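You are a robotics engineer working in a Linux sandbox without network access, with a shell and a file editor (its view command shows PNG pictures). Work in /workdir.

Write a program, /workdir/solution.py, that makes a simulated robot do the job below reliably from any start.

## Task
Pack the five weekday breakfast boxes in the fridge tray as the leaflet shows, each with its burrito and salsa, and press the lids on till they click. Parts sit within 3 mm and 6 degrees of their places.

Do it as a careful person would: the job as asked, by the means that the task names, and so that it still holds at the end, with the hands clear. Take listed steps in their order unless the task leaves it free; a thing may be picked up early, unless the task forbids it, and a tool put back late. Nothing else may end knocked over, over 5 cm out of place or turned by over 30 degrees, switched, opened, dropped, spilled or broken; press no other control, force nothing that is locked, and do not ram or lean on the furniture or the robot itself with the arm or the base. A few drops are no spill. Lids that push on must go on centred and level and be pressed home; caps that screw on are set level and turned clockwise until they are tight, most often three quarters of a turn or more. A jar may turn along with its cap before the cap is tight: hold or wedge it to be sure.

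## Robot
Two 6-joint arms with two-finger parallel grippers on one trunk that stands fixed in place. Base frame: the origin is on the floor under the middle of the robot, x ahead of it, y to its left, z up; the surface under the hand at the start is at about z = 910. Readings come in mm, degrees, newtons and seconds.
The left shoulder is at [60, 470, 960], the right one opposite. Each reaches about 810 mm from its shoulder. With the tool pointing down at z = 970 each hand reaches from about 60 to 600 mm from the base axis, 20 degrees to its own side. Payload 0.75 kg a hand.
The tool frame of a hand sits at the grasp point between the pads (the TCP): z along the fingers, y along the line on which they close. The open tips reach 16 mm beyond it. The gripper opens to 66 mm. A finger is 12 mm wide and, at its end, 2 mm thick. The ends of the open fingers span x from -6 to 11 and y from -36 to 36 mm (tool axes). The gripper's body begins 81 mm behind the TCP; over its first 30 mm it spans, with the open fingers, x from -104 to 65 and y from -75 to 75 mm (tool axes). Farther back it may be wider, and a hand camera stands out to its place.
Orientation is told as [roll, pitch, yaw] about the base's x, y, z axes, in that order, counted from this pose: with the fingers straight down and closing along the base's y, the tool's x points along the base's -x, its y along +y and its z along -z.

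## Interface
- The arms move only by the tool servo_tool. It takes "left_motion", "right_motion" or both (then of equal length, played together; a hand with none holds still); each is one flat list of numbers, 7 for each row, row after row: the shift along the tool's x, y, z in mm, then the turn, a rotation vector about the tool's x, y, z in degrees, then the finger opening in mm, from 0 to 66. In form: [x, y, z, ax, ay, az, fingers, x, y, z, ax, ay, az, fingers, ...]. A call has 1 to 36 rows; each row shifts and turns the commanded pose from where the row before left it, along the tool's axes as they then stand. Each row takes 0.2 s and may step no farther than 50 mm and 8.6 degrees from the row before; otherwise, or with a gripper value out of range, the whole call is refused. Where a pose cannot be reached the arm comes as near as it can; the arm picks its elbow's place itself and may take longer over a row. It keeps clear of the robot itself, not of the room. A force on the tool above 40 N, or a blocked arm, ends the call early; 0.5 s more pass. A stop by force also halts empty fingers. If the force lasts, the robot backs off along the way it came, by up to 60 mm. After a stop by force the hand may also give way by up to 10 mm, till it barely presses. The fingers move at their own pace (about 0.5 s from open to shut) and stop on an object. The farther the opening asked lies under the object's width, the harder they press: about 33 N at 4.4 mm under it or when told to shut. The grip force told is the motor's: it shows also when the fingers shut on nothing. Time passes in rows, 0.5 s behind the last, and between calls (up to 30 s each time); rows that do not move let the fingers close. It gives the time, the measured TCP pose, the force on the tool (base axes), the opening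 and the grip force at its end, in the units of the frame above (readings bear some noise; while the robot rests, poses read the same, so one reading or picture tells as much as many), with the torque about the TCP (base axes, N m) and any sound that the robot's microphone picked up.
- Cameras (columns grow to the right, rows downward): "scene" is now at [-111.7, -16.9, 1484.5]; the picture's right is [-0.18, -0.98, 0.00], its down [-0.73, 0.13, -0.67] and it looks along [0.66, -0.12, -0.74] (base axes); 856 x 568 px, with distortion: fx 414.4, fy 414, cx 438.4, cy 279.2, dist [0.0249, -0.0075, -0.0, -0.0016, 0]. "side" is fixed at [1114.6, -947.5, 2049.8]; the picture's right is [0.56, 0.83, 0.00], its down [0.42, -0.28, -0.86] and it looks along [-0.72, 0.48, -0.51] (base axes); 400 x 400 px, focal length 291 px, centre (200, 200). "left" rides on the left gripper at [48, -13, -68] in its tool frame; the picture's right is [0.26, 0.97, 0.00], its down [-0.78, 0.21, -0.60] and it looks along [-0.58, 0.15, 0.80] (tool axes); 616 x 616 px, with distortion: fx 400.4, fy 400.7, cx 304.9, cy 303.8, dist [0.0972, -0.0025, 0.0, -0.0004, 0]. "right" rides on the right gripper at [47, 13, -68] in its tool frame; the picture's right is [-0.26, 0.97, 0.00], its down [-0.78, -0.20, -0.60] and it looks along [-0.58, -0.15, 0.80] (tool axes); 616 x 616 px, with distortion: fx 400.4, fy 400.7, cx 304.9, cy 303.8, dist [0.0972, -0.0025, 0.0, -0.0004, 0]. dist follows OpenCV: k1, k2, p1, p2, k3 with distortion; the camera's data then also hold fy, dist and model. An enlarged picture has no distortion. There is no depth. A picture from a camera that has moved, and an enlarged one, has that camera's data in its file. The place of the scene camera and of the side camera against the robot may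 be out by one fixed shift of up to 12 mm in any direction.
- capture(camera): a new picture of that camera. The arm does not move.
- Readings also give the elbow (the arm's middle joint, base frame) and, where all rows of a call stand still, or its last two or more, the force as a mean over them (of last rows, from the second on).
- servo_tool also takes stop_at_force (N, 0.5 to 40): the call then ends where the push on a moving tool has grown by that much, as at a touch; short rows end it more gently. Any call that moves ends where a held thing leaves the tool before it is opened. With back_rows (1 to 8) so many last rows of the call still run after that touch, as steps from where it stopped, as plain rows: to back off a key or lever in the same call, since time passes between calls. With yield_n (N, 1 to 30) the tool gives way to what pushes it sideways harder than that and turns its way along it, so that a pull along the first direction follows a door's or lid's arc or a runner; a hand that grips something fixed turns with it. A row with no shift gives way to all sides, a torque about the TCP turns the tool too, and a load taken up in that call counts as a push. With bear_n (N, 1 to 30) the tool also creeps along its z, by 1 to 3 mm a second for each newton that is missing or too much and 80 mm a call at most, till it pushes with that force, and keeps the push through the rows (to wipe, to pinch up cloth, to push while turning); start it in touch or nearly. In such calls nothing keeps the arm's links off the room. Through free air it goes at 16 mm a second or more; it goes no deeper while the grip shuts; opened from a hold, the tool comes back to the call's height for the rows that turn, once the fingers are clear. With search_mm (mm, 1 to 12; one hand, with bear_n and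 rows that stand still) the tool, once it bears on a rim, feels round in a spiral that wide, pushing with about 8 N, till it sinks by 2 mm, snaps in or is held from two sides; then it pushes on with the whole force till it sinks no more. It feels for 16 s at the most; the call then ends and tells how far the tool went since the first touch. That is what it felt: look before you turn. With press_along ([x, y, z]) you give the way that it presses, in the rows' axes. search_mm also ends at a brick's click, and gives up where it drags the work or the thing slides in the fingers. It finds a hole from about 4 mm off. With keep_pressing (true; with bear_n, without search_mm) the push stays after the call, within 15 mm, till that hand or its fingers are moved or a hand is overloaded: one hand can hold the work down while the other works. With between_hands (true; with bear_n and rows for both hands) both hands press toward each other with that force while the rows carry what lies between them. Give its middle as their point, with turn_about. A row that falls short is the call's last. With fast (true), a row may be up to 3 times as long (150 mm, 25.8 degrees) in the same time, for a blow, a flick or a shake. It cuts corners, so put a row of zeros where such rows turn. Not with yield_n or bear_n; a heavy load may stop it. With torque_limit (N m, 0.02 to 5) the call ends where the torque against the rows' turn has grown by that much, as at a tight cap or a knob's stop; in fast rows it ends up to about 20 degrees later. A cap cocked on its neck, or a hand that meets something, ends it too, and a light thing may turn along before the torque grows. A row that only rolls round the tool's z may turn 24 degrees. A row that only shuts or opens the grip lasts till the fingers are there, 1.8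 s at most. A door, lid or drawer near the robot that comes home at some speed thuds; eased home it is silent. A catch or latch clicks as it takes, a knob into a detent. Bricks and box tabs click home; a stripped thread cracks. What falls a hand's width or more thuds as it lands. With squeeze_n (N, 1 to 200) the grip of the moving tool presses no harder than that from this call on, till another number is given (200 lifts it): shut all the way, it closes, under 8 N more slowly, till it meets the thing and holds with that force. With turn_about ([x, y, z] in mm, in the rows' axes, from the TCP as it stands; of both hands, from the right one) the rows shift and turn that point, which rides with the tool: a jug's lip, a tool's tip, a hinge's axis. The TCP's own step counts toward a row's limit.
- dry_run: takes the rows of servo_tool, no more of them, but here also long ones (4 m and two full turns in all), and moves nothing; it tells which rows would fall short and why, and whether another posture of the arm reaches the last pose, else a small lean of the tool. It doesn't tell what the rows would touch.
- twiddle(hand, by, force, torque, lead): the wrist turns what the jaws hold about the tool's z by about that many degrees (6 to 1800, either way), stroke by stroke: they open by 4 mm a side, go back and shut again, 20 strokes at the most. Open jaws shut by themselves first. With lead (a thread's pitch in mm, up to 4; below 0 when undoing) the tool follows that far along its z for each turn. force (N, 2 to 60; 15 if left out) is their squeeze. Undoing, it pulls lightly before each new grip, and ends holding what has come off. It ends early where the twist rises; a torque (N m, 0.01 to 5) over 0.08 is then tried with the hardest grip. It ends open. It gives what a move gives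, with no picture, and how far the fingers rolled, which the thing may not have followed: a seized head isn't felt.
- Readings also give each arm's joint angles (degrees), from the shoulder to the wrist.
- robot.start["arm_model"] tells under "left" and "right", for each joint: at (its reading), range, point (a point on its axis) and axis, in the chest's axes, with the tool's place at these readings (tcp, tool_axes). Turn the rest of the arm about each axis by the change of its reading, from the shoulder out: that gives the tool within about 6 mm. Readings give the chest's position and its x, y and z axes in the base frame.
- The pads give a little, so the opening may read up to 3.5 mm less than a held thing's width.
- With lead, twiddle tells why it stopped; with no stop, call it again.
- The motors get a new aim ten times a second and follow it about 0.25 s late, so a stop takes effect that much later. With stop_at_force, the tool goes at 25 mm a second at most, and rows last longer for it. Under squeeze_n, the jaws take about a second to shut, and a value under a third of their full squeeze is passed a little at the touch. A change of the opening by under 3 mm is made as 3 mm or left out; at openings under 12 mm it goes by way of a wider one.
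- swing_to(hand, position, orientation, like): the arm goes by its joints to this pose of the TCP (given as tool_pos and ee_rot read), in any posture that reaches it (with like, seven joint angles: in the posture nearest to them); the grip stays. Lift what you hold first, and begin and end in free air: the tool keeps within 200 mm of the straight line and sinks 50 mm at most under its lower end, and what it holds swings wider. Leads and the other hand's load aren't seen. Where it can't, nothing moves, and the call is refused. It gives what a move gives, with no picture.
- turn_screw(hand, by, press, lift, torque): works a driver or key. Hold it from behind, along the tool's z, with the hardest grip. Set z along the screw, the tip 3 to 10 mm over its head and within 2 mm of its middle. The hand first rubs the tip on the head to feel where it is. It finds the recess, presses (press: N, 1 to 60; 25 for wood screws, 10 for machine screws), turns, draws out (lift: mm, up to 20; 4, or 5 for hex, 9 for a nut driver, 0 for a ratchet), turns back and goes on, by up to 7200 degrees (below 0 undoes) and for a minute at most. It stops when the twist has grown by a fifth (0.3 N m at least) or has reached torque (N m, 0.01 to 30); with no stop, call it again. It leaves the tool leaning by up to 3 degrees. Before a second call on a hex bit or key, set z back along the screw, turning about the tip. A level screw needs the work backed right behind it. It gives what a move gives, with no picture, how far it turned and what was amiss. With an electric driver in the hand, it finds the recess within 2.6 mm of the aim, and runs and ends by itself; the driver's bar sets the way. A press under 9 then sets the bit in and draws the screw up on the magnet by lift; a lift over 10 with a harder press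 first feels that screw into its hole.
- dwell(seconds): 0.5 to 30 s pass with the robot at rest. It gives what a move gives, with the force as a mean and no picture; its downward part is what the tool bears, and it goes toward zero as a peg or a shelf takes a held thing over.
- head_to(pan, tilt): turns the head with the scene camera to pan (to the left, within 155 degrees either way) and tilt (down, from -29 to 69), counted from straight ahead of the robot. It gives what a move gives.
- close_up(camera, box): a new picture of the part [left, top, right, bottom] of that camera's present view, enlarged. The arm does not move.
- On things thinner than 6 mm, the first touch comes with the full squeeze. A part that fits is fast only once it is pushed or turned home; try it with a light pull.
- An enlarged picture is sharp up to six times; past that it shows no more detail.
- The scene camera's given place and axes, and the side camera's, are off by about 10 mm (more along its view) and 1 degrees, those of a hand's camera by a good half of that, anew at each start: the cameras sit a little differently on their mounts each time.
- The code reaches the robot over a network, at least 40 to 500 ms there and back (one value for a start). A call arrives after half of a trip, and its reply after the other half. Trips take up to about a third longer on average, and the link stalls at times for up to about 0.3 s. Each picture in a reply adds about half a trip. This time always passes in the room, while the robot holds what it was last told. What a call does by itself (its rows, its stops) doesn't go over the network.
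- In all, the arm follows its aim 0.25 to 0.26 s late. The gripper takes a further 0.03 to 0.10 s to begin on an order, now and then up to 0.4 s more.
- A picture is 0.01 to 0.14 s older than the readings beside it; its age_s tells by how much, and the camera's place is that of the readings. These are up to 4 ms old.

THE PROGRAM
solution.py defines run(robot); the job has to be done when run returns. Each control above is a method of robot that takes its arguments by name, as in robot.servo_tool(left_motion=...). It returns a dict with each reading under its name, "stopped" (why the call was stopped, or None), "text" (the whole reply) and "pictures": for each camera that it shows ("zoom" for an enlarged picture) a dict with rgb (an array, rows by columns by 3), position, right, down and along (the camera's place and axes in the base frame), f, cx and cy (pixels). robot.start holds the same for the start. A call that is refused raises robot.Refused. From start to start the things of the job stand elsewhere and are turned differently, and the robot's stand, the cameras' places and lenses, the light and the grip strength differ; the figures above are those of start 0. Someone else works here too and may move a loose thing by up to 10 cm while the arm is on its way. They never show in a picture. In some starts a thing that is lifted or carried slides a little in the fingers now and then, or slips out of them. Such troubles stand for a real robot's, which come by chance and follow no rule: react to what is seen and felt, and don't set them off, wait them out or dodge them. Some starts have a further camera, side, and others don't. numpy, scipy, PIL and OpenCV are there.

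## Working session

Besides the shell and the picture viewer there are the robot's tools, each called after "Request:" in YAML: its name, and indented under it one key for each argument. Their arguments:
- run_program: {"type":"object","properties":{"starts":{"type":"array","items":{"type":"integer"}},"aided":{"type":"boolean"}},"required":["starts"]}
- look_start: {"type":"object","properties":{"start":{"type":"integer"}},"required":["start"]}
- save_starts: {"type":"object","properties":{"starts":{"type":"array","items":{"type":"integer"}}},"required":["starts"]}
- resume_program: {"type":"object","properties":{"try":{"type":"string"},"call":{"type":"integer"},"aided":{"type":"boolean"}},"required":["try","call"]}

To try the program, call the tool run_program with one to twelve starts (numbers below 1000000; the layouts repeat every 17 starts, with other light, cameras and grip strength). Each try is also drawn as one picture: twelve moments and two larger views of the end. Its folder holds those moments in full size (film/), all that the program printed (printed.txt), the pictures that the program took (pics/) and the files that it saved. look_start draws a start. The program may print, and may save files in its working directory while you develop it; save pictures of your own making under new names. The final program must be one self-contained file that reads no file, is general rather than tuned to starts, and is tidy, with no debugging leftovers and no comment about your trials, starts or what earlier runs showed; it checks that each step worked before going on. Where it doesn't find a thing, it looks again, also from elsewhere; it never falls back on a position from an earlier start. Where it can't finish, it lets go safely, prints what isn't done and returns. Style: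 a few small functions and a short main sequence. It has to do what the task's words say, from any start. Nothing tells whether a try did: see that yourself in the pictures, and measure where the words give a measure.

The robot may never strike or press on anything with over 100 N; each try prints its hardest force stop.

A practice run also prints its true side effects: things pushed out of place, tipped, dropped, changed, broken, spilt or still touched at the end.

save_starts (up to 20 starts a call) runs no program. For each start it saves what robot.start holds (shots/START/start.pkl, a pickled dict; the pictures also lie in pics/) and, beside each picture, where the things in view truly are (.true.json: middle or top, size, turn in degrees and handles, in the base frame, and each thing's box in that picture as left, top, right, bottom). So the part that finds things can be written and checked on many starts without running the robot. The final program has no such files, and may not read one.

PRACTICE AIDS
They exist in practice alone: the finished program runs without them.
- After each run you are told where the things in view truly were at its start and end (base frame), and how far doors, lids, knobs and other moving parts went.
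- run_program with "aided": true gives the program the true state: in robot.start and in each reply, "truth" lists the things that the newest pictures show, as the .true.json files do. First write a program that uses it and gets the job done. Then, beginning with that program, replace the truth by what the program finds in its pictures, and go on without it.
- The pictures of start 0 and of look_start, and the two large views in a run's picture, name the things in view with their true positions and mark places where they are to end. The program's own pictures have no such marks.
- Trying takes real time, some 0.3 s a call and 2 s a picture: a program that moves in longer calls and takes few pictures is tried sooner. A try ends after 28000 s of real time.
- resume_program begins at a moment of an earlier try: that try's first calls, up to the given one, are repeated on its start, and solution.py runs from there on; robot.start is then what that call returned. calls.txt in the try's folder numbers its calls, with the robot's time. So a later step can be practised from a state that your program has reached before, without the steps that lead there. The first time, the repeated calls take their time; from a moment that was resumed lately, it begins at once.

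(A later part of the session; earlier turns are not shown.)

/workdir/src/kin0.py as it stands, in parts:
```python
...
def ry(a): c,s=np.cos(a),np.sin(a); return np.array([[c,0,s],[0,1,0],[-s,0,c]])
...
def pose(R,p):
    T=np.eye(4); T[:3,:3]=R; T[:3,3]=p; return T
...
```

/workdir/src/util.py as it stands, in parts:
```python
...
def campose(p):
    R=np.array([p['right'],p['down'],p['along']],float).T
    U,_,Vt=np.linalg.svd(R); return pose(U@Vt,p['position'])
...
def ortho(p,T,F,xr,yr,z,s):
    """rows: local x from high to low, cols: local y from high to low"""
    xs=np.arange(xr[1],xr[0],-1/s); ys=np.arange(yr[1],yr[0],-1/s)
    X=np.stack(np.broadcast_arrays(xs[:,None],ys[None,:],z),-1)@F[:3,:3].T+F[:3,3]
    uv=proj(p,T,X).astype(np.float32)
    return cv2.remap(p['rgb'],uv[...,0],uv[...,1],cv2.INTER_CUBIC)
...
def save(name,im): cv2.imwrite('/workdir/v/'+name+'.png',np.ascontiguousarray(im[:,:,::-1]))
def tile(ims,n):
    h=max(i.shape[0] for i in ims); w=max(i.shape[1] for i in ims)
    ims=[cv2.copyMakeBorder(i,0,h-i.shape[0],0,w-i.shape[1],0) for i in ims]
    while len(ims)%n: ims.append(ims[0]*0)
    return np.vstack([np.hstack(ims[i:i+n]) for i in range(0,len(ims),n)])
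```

```bash
cd /workdir; ls; ls runs src exp; cat src/kin0.py; cat src/exp0.py; cat src/util.py
```

```text
exp
pics
runs
shots
solution.py
src
start0
v
exp:
arm.py
arm2.py
arm3.py
cams.pkl
e1.py
e2.py
e3.py
fing.pkl
fing.py
mount.pkl
stiff.py
t2.py
t3.py
tray.py

runs:
003_start2
004_start2
005_start2
005_start3
005_start8
006_start2
007_start0
007_start1
007_start12
007_start16
007_start4
007_start9

src:
edge0.py
exp0.py
kin0.py
util.py
import numpy as np, time, pickle
from scipy.spatial.transform import Rotation as Rot
DOWN = np.diag([-1.0, 1.0, -1.0])
SIDE = {'left': 1, 'right': -1}
def rx(a): c,s=np.cos(a),np.sin(a); return np.array([[1,0,0],[0,c,-s],[0,s,c]])
def ry(a): c,s=np.cos(a),np.sin(a); return np.array([[c,0,s],[0,1,0],[-s,0,c]])
def rz(a): c,s=np.cos(a),np.sin(a); return np.array([[c,-s,0],[s,c,0],[0,0,1]])
def pose(R,p):
    T=np.eye(4); T[:3,:3]=R; T[:3,3]=p; return T
FL=ry(-np.pi/2)@DOWN
def fk(hand,q,full=False):
    s=SIDE[hand]; q=np.radians(q)
    R=rz(-s*q[0]); p=np.array([60.,470*s,960]); ax=[np.array([0,0,-s*1.])]; pts=[p]
    ax.append(R[:,1]); pts.append(p)
    R=R@ry(q[1]); p=p+R@[60,0,300]; ax.append(R[:,1]); pts.append(p)
    R=R@ry(q[2]-np.pi/2); p=p+R@[300,0,0]; ax.append(-s*R[:,0]); pts.append(p)
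    R=R@rx(-s*q[3]); ax.append(R[:,1]); pts.append(p)
    R=R@ry(q[4]); ax.append(-s*R[:,0]); pts.append(p)
    R=R@rx(-s*q[5])
    T=pose(R@FL,p+R@[199.7,0,0])
    return (T,np.array(ax),np.array(pts)) if full else T
def ik(hand,T):
    s=SIDE[hand]; w=T[:3,3]-199.7*T[:3,2]-[60,470*s,960]
    az=np.arctan2(w[1],w[0]); r=np.hypot(w[0],w[1]); d=np.hypot(r,w[2]); L=np.hypot(60,300)
    if d>L+300-1e-6: return None
    a=np.arccos((L*L+d*d-300**2)/(2*L*d)); b=np.arccos((300**2+d*d-L*L)/(2*300*d)); e=np.arctan2(w[2],r)
    q2=np.arctan2(300,60)-(e+a); fp=-(e-b); q3=fp+np.pi/2-q2
    M=(rz(az)@ry(fp)).T@T[:3,:3]@FL.T
    q5=np.arccos(np.clip(M[0,0],-1,1)); q4=np.arctan2(M[1,0],-M[2,0]); q6=np.arctan2(M[0,1],M[0,2])
    return np.degrees([-s*az,q2,q3,-s*q4,q5,-s*q6])
def joints(r,hand):
    q=r[hand+'_joint angles']; return np.array([q[0],q[1],q[3],q[4],q[5],q[6]],float)
def read_pose(r,hand):
    return pose(Rot.from_euler('xyz',r[hand+'_ee_rot'],degrees=True).as_matrix()@DOWN,r[hand+'_tool_pos'])
def rpy(T): return Rot.from_matrix(T[:3,:3]@DOWN).as_euler('xyz',degrees=True)
def tool(p,yaw=0,tilt=0,flip=False,roll=0):
    R=rz(np.radians(yaw))@rx(np.radians(roll))@ry(-np.radians(tilt))@DOWN
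    return pose(R@rz(np.pi) if flip else R,p)
def rows_between(Ts,op):
    out=[]
    for A,B in zip(Ts[:-1],Ts[1:]):
        D=np.linalg.inv(A)@B
        out+=[*D[:3,3],*Rot.from_matrix(D[:3,:3]).as_rotvec(degrees=True),op]
    return [float(x) for x in out]
def swing(robot,h,T):
    q=ik(h,T)
    if q is None: print('no ik',T[:3,3]); return None
    try:
        return robot.swing_to(hand=h,position=[float(x) for x in T[:3,3]],orientation=[float(x) for x in rpy(T)],like=[float(x) for x in [q[0],q[1],0,*q[2:]]])
    except robot.Refused as e:
        print('refused',e); return None
def servo(robot,h,rows,**k): return robot.servo_tool(**{h+'_motion':[float(x) for x in rows]},**k)
def camtool(h,cam,yaw,tilt,flip=True):
    T=tool([0,0,0],yaw,tilt,flip); T[:3,3]=np.array(cam)-T[:3,:3]@[48,-13*SIDE[h],-68]; return T
exec(open('/workdir/src/kin0.py').read())
import cv2, json, glob
np.set_printoptions(precision=2,suppress=True,linewidth=200)
def loadpic(path):
    p=json.load(open(path+'.json')); p={k:(np.array(v,float) if isinstance(v,list) else v) for k,v in p.items()}
    p['rgb']=cv2.imread(path+'.png')[:,:,::-1].copy(); return p
def campose(p):
    R=np.array([p['right'],p['down'],p['along']],float).T
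    U,_,Vt=np.linalg.svd(R); return pose(U@Vt,p['position'])
def proj(p,T,X):
    c=(X-T[:3,3])@T[:3,:3]; x=c[...,0]/c[...,2]; y=c[...,1]/c[...,2]
    k=p.get('dist',np.zeros(5)); r2=x*x+y*y; d=1+k[0]*r2+k[1]*r2*r2+k[4]*r2**3
    xd=x*d+2*k[2]*x*y+k[3]*(r2+2*x*x); yd=y*d+k[2]*(r2+2*y*y)+2*k[3]*x*y
    return np.stack([p['f']*xd+p['cx'],p.get('fy',p['f'])*yd+p['cy']],-1)
def ortho(p,T,F,xr,yr,z,s):
    """rows: local x from high to low, cols: local y from high to low"""
    xs=np.arange(xr[1],xr[0],-1/s); ys=np.arange(yr[1],yr[0],-1/s)
    X=np.stack(np.broadcast_arrays(xs[:,None],ys[None,:],z),-1)@F[:3,:3].T+F[:3,3]
    uv=proj(p,T,X).astype(np.float32)
    return cv2.remap(p['rgb'],uv[...,0],uv[...,1],cv2.INTER_CUBIC)
def grid(im,xr,yr,s,step=10):
    im=im.copy()
    for x in range(int(np.ceil(xr[0]/step))*step,int(xr[1]),step):
        r=int((xr[1]-x)*s); cv2.line(im,(0,r),(8,r),(255,0,255),1); cv2.putText(im,str(x),(10,r+4),0,0.35,(255,0,255),1)
    for y in range(int(np.ceil(yr[0]/step))*step,int(yr[1]),step):
        c=int((yr[1]-y)*s); cv2.line(im,(c,0),(c,8),(255,0,255),1); cv2.putText(im,str(y),(c-10,20),0,0.35,(255,0,255),1)
    return im
def save(name,im): cv2.imwrite('/workdir/v/'+name+'.png',np.ascontiguousarray(im[:,:,::-1]))
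def tile(ims,n):
    h=max(i.shape[0] for i in ims); w=max(i.shape[1] for i in ims)
    ims=[cv2.copyMakeBorder(i,0,h-i.shape[0],0,w-i.shape[1],0) for i in ims]
    while len(ims)%n: ims.append(ims[0]*0)
    return np.vstack([np.hstack(ims[i:i+n]) for i in range(0,len(ims),n)])
```

```bash
cd /workdir; cat src/edge0.py; cat exp/e3.py; cat exp/arm.py
```

```text
exec(open('/workdir/src/util.py').read())
from scipy.optimize import least_squares
HUE={'red':(1,-.5,-.5),'orange':(1,-.1,-.9),'yellow':(.55,.45,-1),'green':(-.5,1,-.5),'blue':(-.8,-.2,1),'bright':(.33,.33,.33),'dark':(-.33,-.33,-.33)}
COL=['red','orange','yellow','green','blue']
def seg(A,B,I,w,step=3.0,n=None):
    A,B,I=[np.array(x,float) for x in (A,B,I)]; L=np.linalg.norm(B-A); n=n or max(1,int(round(L/step)))
    t=(np.arange(n)+.5)/n
    return np.hstack([A+t[:,None]*(B-A),np.tile((B-A)/L,(n,1)),np.tile(I,(n,1)),np.tile(HUE[w],(n,1))])
def imgeom(p,T,E):
    P=E[:,:3]; uv=proj(p,T,P); t=proj(p,T,P+.1*E[:,3:6])-uv; t/=np.linalg.norm(t,axis=1)[:,None]+1e-12
    n=np.stack([t[:,1],-t[:,0]],1); i=proj(p,T,P+.1*E[:,6:9])-uv
    n*=-np.sign((n*i).sum(1))[:,None]
    c=(P-T[:3,3])@T[:3,:3]
    ok=(c[:,2]>10)&(np.hypot(c[:,0],c[:,1])<1.3*c[:,2])&(uv>4).all(1)&(uv<np.array(p['rgb'].shape[1::-1])-5).all(1)
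    return uv,t,n,ok
def response(p,uv,t,n,w,R):
    if 'f32' not in p: p['f32']=cv2.GaussianBlur(p['rgb'].astype(np.float32),(0,0),.6)
    s=np.arange(-R-1,R+2); pr=0
    for k in (-2,0,2):
        q=(uv[:,None]+s[None,:,None]*n[:,None]+k*t[:,None]).astype(np.float32)
        pr=pr+cv2.remap(p['f32'],q[...,0],q[...,1],cv2.INTER_LINEAR,borderMode=cv2.BORDER_REPLICATE)/3
    u=(pr*w[:,None]).sum(2); m=pr.mean(2)
    return (u[:,:-2]-u[:,2:])/(m.mean(1,keepdims=True)+15)
def peaks(r,sig,thr=.025):
    R=r.shape[1]//2; s=np.arange(-R,R+1)
    pk=np.zeros_like(r); c=r[:,1:-1]; pk[:,1:-1]=np.where((c>=r[:,:-2])&(c>r[:,2:])&(c>thr),c,0)
    k=(pk*np.exp(-.5*(s/sig)**2)).argmax(1); i=np.arange(len(r)); good=pk[i,k]>0; k=np.clip(k,1,2*R-1)
    a,b,c=r[i,k-1],r[i,k],r[i,k+1]
    return s[k]+np.clip(.5*(a-c)/np.minimum(a-2*b+c,-1e-6),-.5,.5),good,b
def twist(x): return pose(Rot.from_rotvec(np.radians(x[3:6])).as_matrix(),x[:3])
def draw(p,uv,col=(255,0,255),im=None):
    im=p['rgb'].copy() if im is None else im
    for u in uv: cv2.circle(im,(int(round(u[0]*8)),int(round(u[1]*8))),7,col,-1,cv2.LINE_AA,3)
    return im
MT={h:pose(Rot.from_matrix(np.array([[.2558*s,-.776,-.5766],[.9667,.2053*s,.1527*s],[0,-.5965,.8026]])).as_matrix(),[47.5,-12.6*s,-67.9]) for h,s in SIDE.items()}
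def fedges(o):
    E=[]
    for s in (1,-1):
        f=lambda x,y,z:[x,s*(o/2+y),z]
        A,B,A2,C,D=f(7.4,-.17,16.2),f(-2.3,-.17,16.2),f(7.4,2.3,16.2),f(13.8,15.5,-15),f(-22.5,5.5,-40)
        E+=[seg(A,B,[0,s,0],'dark',n=6),seg(A2,C,[-1,0,0],'dark',n=16),seg(B,D,[0,s,0],'dark',n=20)]
    return np.vstack(E)
def fmount(h,p,o=66,x=None):
    E=fedges(o)
    if x is None:
        g=cv2.GaussianBlur(np.log(p['rgb'].astype(np.float32).mean(2)+10),(0,0),2.5)
        gx,gy=cv2.Sobel(g,-1,1,0)/8,cv2.Sobel(g,-1,0,1)/8; n=imgeom(p,MT[h],E)[2]
        G=np.stack(np.meshgrid(np.arange(-12,12.1,1),np.arange(-12,12.1,1),np.arange(-10,10.1,2)),-1).reshape(-1,3)
        uv=proj(p,MT[h],E[None,:,:3]-(G@MT[h][:3,:3].T)[:,None]); q=np.clip(np.round(uv).astype(int),0,615)
        sc=(np.clip(gx[q[...,1],q[...,0]]*n[:,0]+gy[q[...,1],q[...,0]]*n[:,1],0,.1)*(np.abs(uv-q).max(-1)<1)).sum(1)
        x=np.r_[G[sc.argmax()],0,0,0]
    for R in (10,5,3):
        uv,t,n,ok=imgeom(p,MT[h]@twist(x),E); s,g,b=peaks(response(p,uv,t,n,E[:,9:],R),R/1.5,.08); g&=ok; q=uv+s[:,None]*n
        x=least_squares(lambda v:np.r_[((proj(p,MT[h]@twist(v),E[g,:3])-q[g])*n[g]).sum(1)/.5,v/[4,4,4,.35,.35,.35]],x,loss='cauchy',f_scale=R/2).x
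    return x
def fmask(p,M,o,grow=4):
    m=np.zeros((616,616),np.uint8)
    for s in (1,-1):
        V=np.array([[x,s*(o/2+y),z] for x,y,z in [(7.4,-.2,16.2),(-2.3,-.2,16.2),(7.4,2.3,16.2),(18,24,-35),(-22.5,5.5,-40),(-36,7,-70),(28,5.5,-40),(-20,30,-60)]])
        cv2.fillConvexPoly(m,cv2.convexHull(np.round(proj({k:p[k] for k in('f','cx','cy')},M,V)).astype(np.int32)),1)
    return cv2.dilate(m,np.ones((2*grow+1,2*grow+1)))>0
def xf(T,E):
    E=E.copy(); R=T[:3,:3].T; E[:,:3]=E[:,:3]@R+T[:3,3]; E[:,3:6]=E[:,3:6]@R; E[:,6:9]=E[:,6:9]@R; return E
def run(robot):
    log=[]; t0=time.time()
    for h in SIDE: swing(robot,h,tool([350,470*SIDE[h],1150]))
    V={'left':[((400,400,1230),-10,36),((480,130,1200),-40,40),((420,30,1150),-45,36),((500,120,1100),-10,25),((370,200,1100),-60,15),((600,350,1200),-12,48),((680,320,1100),-15,55),((500,330,1100),-60,30),((350,330,1080),-80,25),((520,60,1080),0,45)],
       'right':[((400,-430,1230),5,36),((480,-150,1200),40,40),((420,-40,1150),45,36),((500,-140,1100),10,25),((360,-260,1100),50,15),((600,-470,1200),0,48),((690,-480,1100),0,55),((520,-480,1090),70,30),((350,-500,1080),80,25),((440,-520,1090),-80,25),((620,-460,1080),60,45)]}
    for h in SIDE:
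        for cam,yaw,tilt in V[h]:
            T=camtool(h,cam,yaw,tilt); r0=swing(robot,h,T)
            if r0 is None: continue
            r=servo(robot,h,[0,0,0,0,0,0,66]); c=robot.capture(camera=h)
            log.append(dict(hand=h,cmd=T,r0=r0,r=r,pic=c['pictures'][h],truth=c.get('truth')))
        swing(robot,h,tool([350,470*SIDE[h],1150]))
    pickle.dump(log,open('log.pkl','wb'))
    print('total',time.time()-t0)
exec(open('/workdir/src/edge0.py').read())
D=[d for d in pickle.load(open('exp/cams.pkl','rb')) if d['inl']>.75]
def grav(h,q):
    T,ax,pts=fk(h,q,True); W=pts[3]; E=pts[2]; S=pts[1]
    masses=[(.8,(S+E)/2+.2*(E-S),1),(.32,E+.45*(W-E),2),(.41,E+.8*(W-E),3),(.12,W+.05*1000*T[:3,2],4),(.85,W+115*T[:3,2]-12*T[:3,0],5)]
    tau=np.zeros(6)
    for m,c,last in masses:
        for j in range(last+1): tau[j]+=ax[j]@np.cross((c-pts[j])/1000,[0,0,-9.81*m])
    return tau
def diff(A,B): return np.r_[(np.linalg.inv(B)@A)[:3,3],Rot.from_matrix(B[:3,:3].T@A[:3,:3]).as_rotvec(degrees=True)]
for d in D:
    h=d['h']; d['q']=(joints(d['r'],h)+ik(h,read_pose(d['r'],h)))/2; d['g']=grav(h,d['q']); d['e']=d['q']-ik(h,d['cmd'])
    d['W']=np.linalg.inv(np.linalg.cholesky(d['cov']*2+np.diag([.3,.3,.3,.06,.06,.06])**2))
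if __name__=='__main__':
  for st in (2,3,8):
    for h in SIDE:
        S=[d for d in D if d['st']==st and d['h']==h]
        for use in ([0],[0,1],[0,1,2]):
            def res(v,raw=False):
                out=[]
                for d in S:
                    q=d['q']+v[:6]+(1 in use)*v[6:12]*d['g']+(2 in use)*v[12:18]*np.tanh(d['g']/.02)
                    T=pose(rz(np.radians(v[26])),[0,0,0])@pose(np.eye(3),[v[24]-548,v[25],0])
                    T=pose(np.eye(3),[548,0,0])@T@fk(h,q)@d['M']@twist(v[18:24])
                    e=diff(T,d['T']); out.append(e if raw else d['W']@e)
                return np.array(out) if raw else np.r_[np.concatenate(out),v[:6]/5,v[6:12]/1,v[12:18]/1,v[18:24]/[.7,.7,.7,.35,.35,.35],v[24:27]/.4]
            r=least_squares(res,np.zeros(27),loss='soft_l1',f_scale=2); v=r.x
            print(st,h,len(S),use,round(r.cost),'res',res(v,True).std(0),'off',v[:6],'comp',v[6:12],'bl',v[12:18],'mnt',v[18:24] if len(use)==3 else '')
```

View /workdir/start0/pics/000_scene.png

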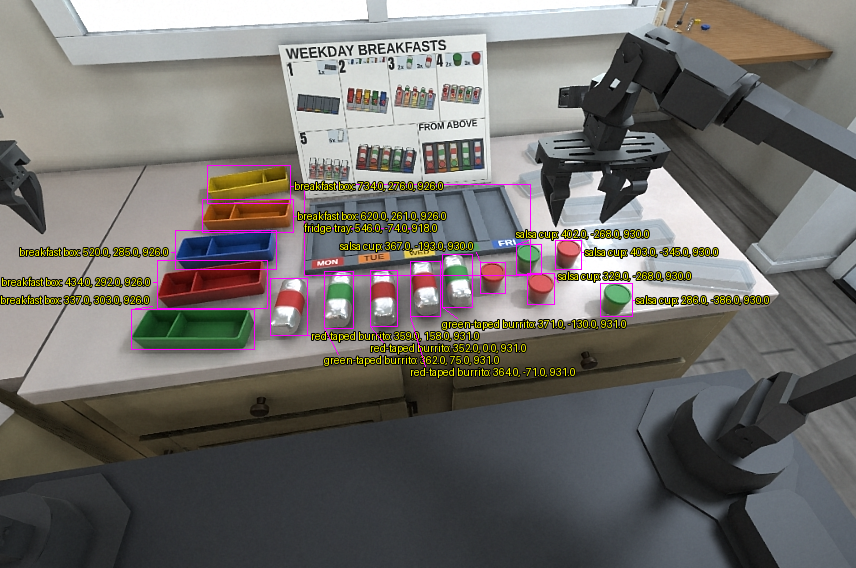

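```bash
cd /workdir; cat > /tmp/a.py <<'E'
exec(open('/workdir/src/edge0.py').read())
import sys
for st in (0,4):
    L=pickle.load(open(f'runs/007_start{st}/log.pkl','rb'))
    print(st,len(L),[ (d['hand'][0],np.round(d['pic']['position']).tolist()) for d in L])
    save(f's{st}',tile([cv2.resize(d['pic']['rgb'],(400,400),interpolation=cv2.INTER_AREA) for d in L],5))
print(L[0]['truth'])
E
python3 /tmp/a.py; cat runs/007_start0/printed.txt
```

```text
0 19 [('l', [404.0, 400.0, 1222.0]), ('l', [418.0, 30.0, 1139.0]), ('l', [500.0, 121.0, 1090.0]), ('l', [371.0, 199.0, 1090.0]), ('l', [599.0, 347.0, 1189.0]), ('l', [680.0, 321.0, 1088.0]), ('l', [503.0, 329.0, 1086.0]), ('l', [352.0, 331.0, 1074.0]), ('l', [521.0, 60.0, 1069.0]), ('r', [403.0, -430.0, 1224.0]), ('r', [419.0, -41.0, 1140.0]), ('r', [500.0, -141.0, 1091.0]), ('r', [360.0, -259.0, 1093.0]), ('r', [599.0, -466.0, 1190.0]), ('r', [689.0, -476.0, 1088.0]), ('r', [522.0, -481.0, 1076.0]), ('r', [352.0, -501.0, 1074.0]), ('r', [438.0, -520.0, 1084.0]), ('r', [618.0, -459.0, 1071.0])]
4 19 [('l', [404.0, 400.0, 1222.0]), ('l', [418.0, 29.0, 1140.0]), ('l', [500.0, 120.0, 1090.0]), ('l', [372.0, 198.0, 1089.0]), ('l', [600.0, 347.0, 1188.0]), ('l', [680.0, 322.0, 1087.0]), ('l', [503.0, 329.0, 1086.0]), ('l', [352.0, 330.0, 1074.0]), ('l', [520.0, 60.0, 1068.0]), ('r', [404.0, -430.0, 1223.0]), ('r', [418.0, -40.0, 1139.0]), ('r', [500.0, -142.0, 1090.0]), ('r', [361.0, -259.0, 1093.0]), ('r', [600.0, -466.0, 1189.0]), ('r', [688.0, -475.0, 1087.0]), ('r', [523.0, -481.0, 1076.0]), ('r', [352.0, -500.0, 1075.0]), ('r', [438.0, -521.0, 1084.0]), ('r', [618.0, -459.0, 1070.0])]
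[{'name': 'fridge tray', 'centre': [546.0, -74.0, 918.0], 'size': [430.0, 207.0, 15.0], 'yaw': -90.0, 'tilt': 0, 'foot_top_z': [910.0, 925.0]}, {'name': 'breakfast box', 'centre': [423.0, 277.0, 926.0], 'size': [58.0, 166.0, 32.0], 'yaw': 176.0, 'tilt': 0, 'foot_top_z': [910.0, 942.0]}, {'name': 'red-taped burrito', 'centre': [352.0, 153.0, 931.0], 'size': [42.0, 42.0, 102.0], 'yaw': -88.0, 'tilt': 90, 'foot_top_z': [910.0, 952.0]}, {'name': 'salsa cup', 'centre': [321.0, -211.0, 930.0], 'size': [43.0, 43.0, 40.0], 'yaw': -90.0, 'tilt': 0, 'foot_top_z': [910.0, 950.0]}, {'name': 'breakfast box', 'centre': [641.0, 298.0, 926.0], 'size': [58.0, 166.0, 32.0], 'yaw': 176.0, 'tilt': 0, 'foot_top_z': [910.0, 942.0]}, {'name': 'green-taped burrito', 'centre': [339.0, -153.0, 931.0], 'size': [42.0, 42.0, 102.0], 'yaw': -90.0, 'tilt': 90, 'foot_top_z': [910.0, 952.0]}, {'name': 'salsa cup', 'centre': [402.0, -214.0, 930.0], 'size': [43.0, 43.0, 40.0], 'yaw': -90.0, 'tilt': 0, 'foot_top_z': [910.0, 950.0]}, {'name': 'breakfast box', 'centre': [783.0, 203.0, 926.0], 'size': [58.0, 166.0, 32.0], 'yaw': 82.0, 'tilt': 0, 'foot_top_z': [910.0, 942.0]}, {'name': 'red-taped burrito', 'centre': [349.0, -6.0, 931.0], 'size': [42.0, 42.0, 102.0], 'yaw': -87.0, 'tilt': 90, 'foot_top_z': [910.0, 952.0]}, {'name': 'salsa cup', 'centre': [401.0, -279.0, 930.0], 'size': [43.0, 43.0, 40.0], 'yaw': -157.0, 'tilt': 0, 'foot_top_z': [910.0, 950.0]}, {'name': 'breakfast box', 'centre': [329.0, 309.0, 926.0], 'size': [58.0, 166.0, 32.0], 'yaw': 174.0, 'tilt': 0, 'foot_top_z': [910.0, 942.0]}, {'name': 'green-taped burrito', 'centre': [349.0, 64.0, 931.0], 'size': [42.0, 42.0, 102.0], 'yaw': -98.0, 'tilt': 90, 'foot_top_z': [910.0, 952.0]}, {'name': 'salsa cup', 'centre': [323.0, -319.0, 930.0], 'size':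 [43.0, 43.0, 40.0], 'yaw': -121.0, 'tilt': 0, 'foot_top_z': [910.0, 950.0]}, {'name': 'breakfast box', 'centre': [524.0, 285.0, 926.0], 'size': [58.0, 166.0, 32.0], 'yaw': -5.0, 'tilt': 0, 'foot_top_z': [910.0, 942.0]}, {'name': 'red-taped burrito', 'centre': [372.0, -75.0, 931.0], 'size': [42.0, 42.0, 102.0], 'yaw': -90.0, 'tilt': 90, 'foot_top_z': [910.0, 952.0]}, {'name': 'salsa cup', 'centre': [403.0, -354.0, 930.0], 'size': [43.0, 43.0, 40.0], 'yaw': -78.0, 'tilt': 0, 'foot_top_z': [910.0, 950.0]}]
refused it found no way there; nothing moved
refused it found no way there; nothing moved
total 121.36113929748535
```

View /workdir/v/s0.png

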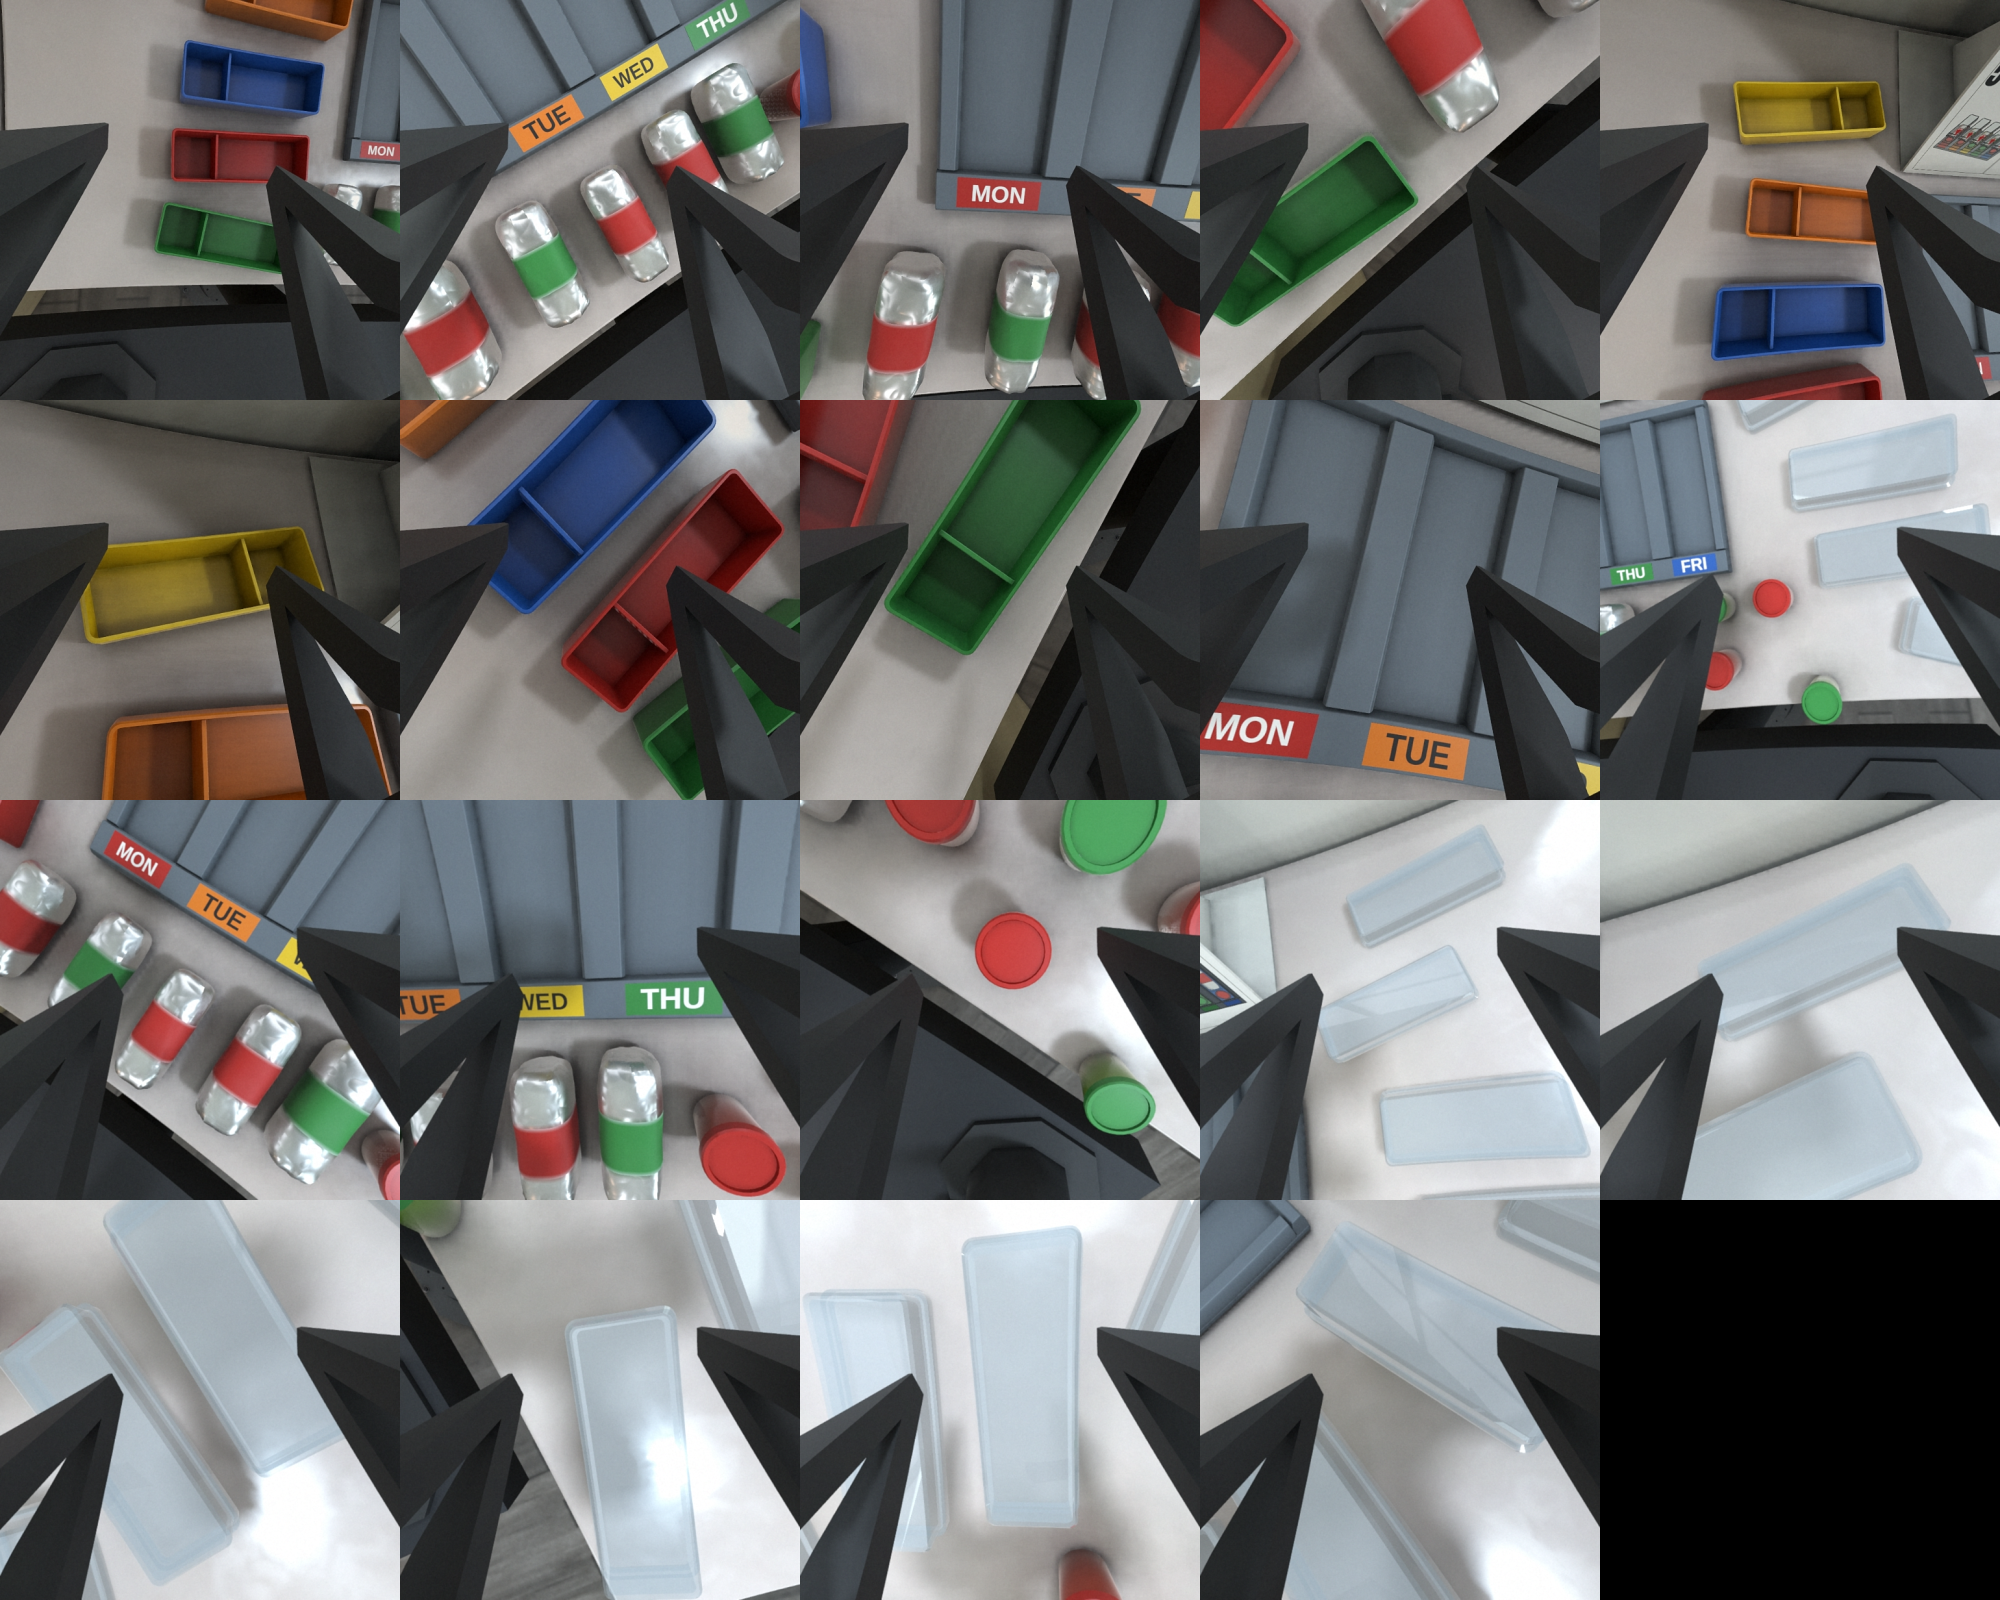

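```bash
cd /workdir; cat > /tmp/a.py <<'E'
exec(open('/workdir/src/edge0.py').read())
ims=[]
for st in list(range(17))+[28,45,62]:
    S=pickle.load(open(f'shots/{st}/start.pkl','rb')); p=S['pictures']['scene']
    p={k:(np.array(v) if isinstance(v,list) else v) for k,v in p.items()}
    tj=json.load(open(glob.glob(f'shots/{st}/pics/*scene*.true.json')[0]))
    th=tj if isinstance(tj,list) else tj.get('things',tj)
    tr=[t for t in th if t['name']=='fridge tray'][0]; c=tr.get('centre')
    # leaflet plane leaning back
    F=pose(ry(-np.radians(68)),[c[0]+112,c[1],910])
    im=ortho(p,campose(p),F,(-10,200),(-230,230),0,1.0)
    cv2.putText(im,str(st),(5,20),0,.7,(255,0,255),2); ims.append(im)
save('leaf',tile(ims,4))
E
python3 /tmp/a.py
```

```text
(no output)
```

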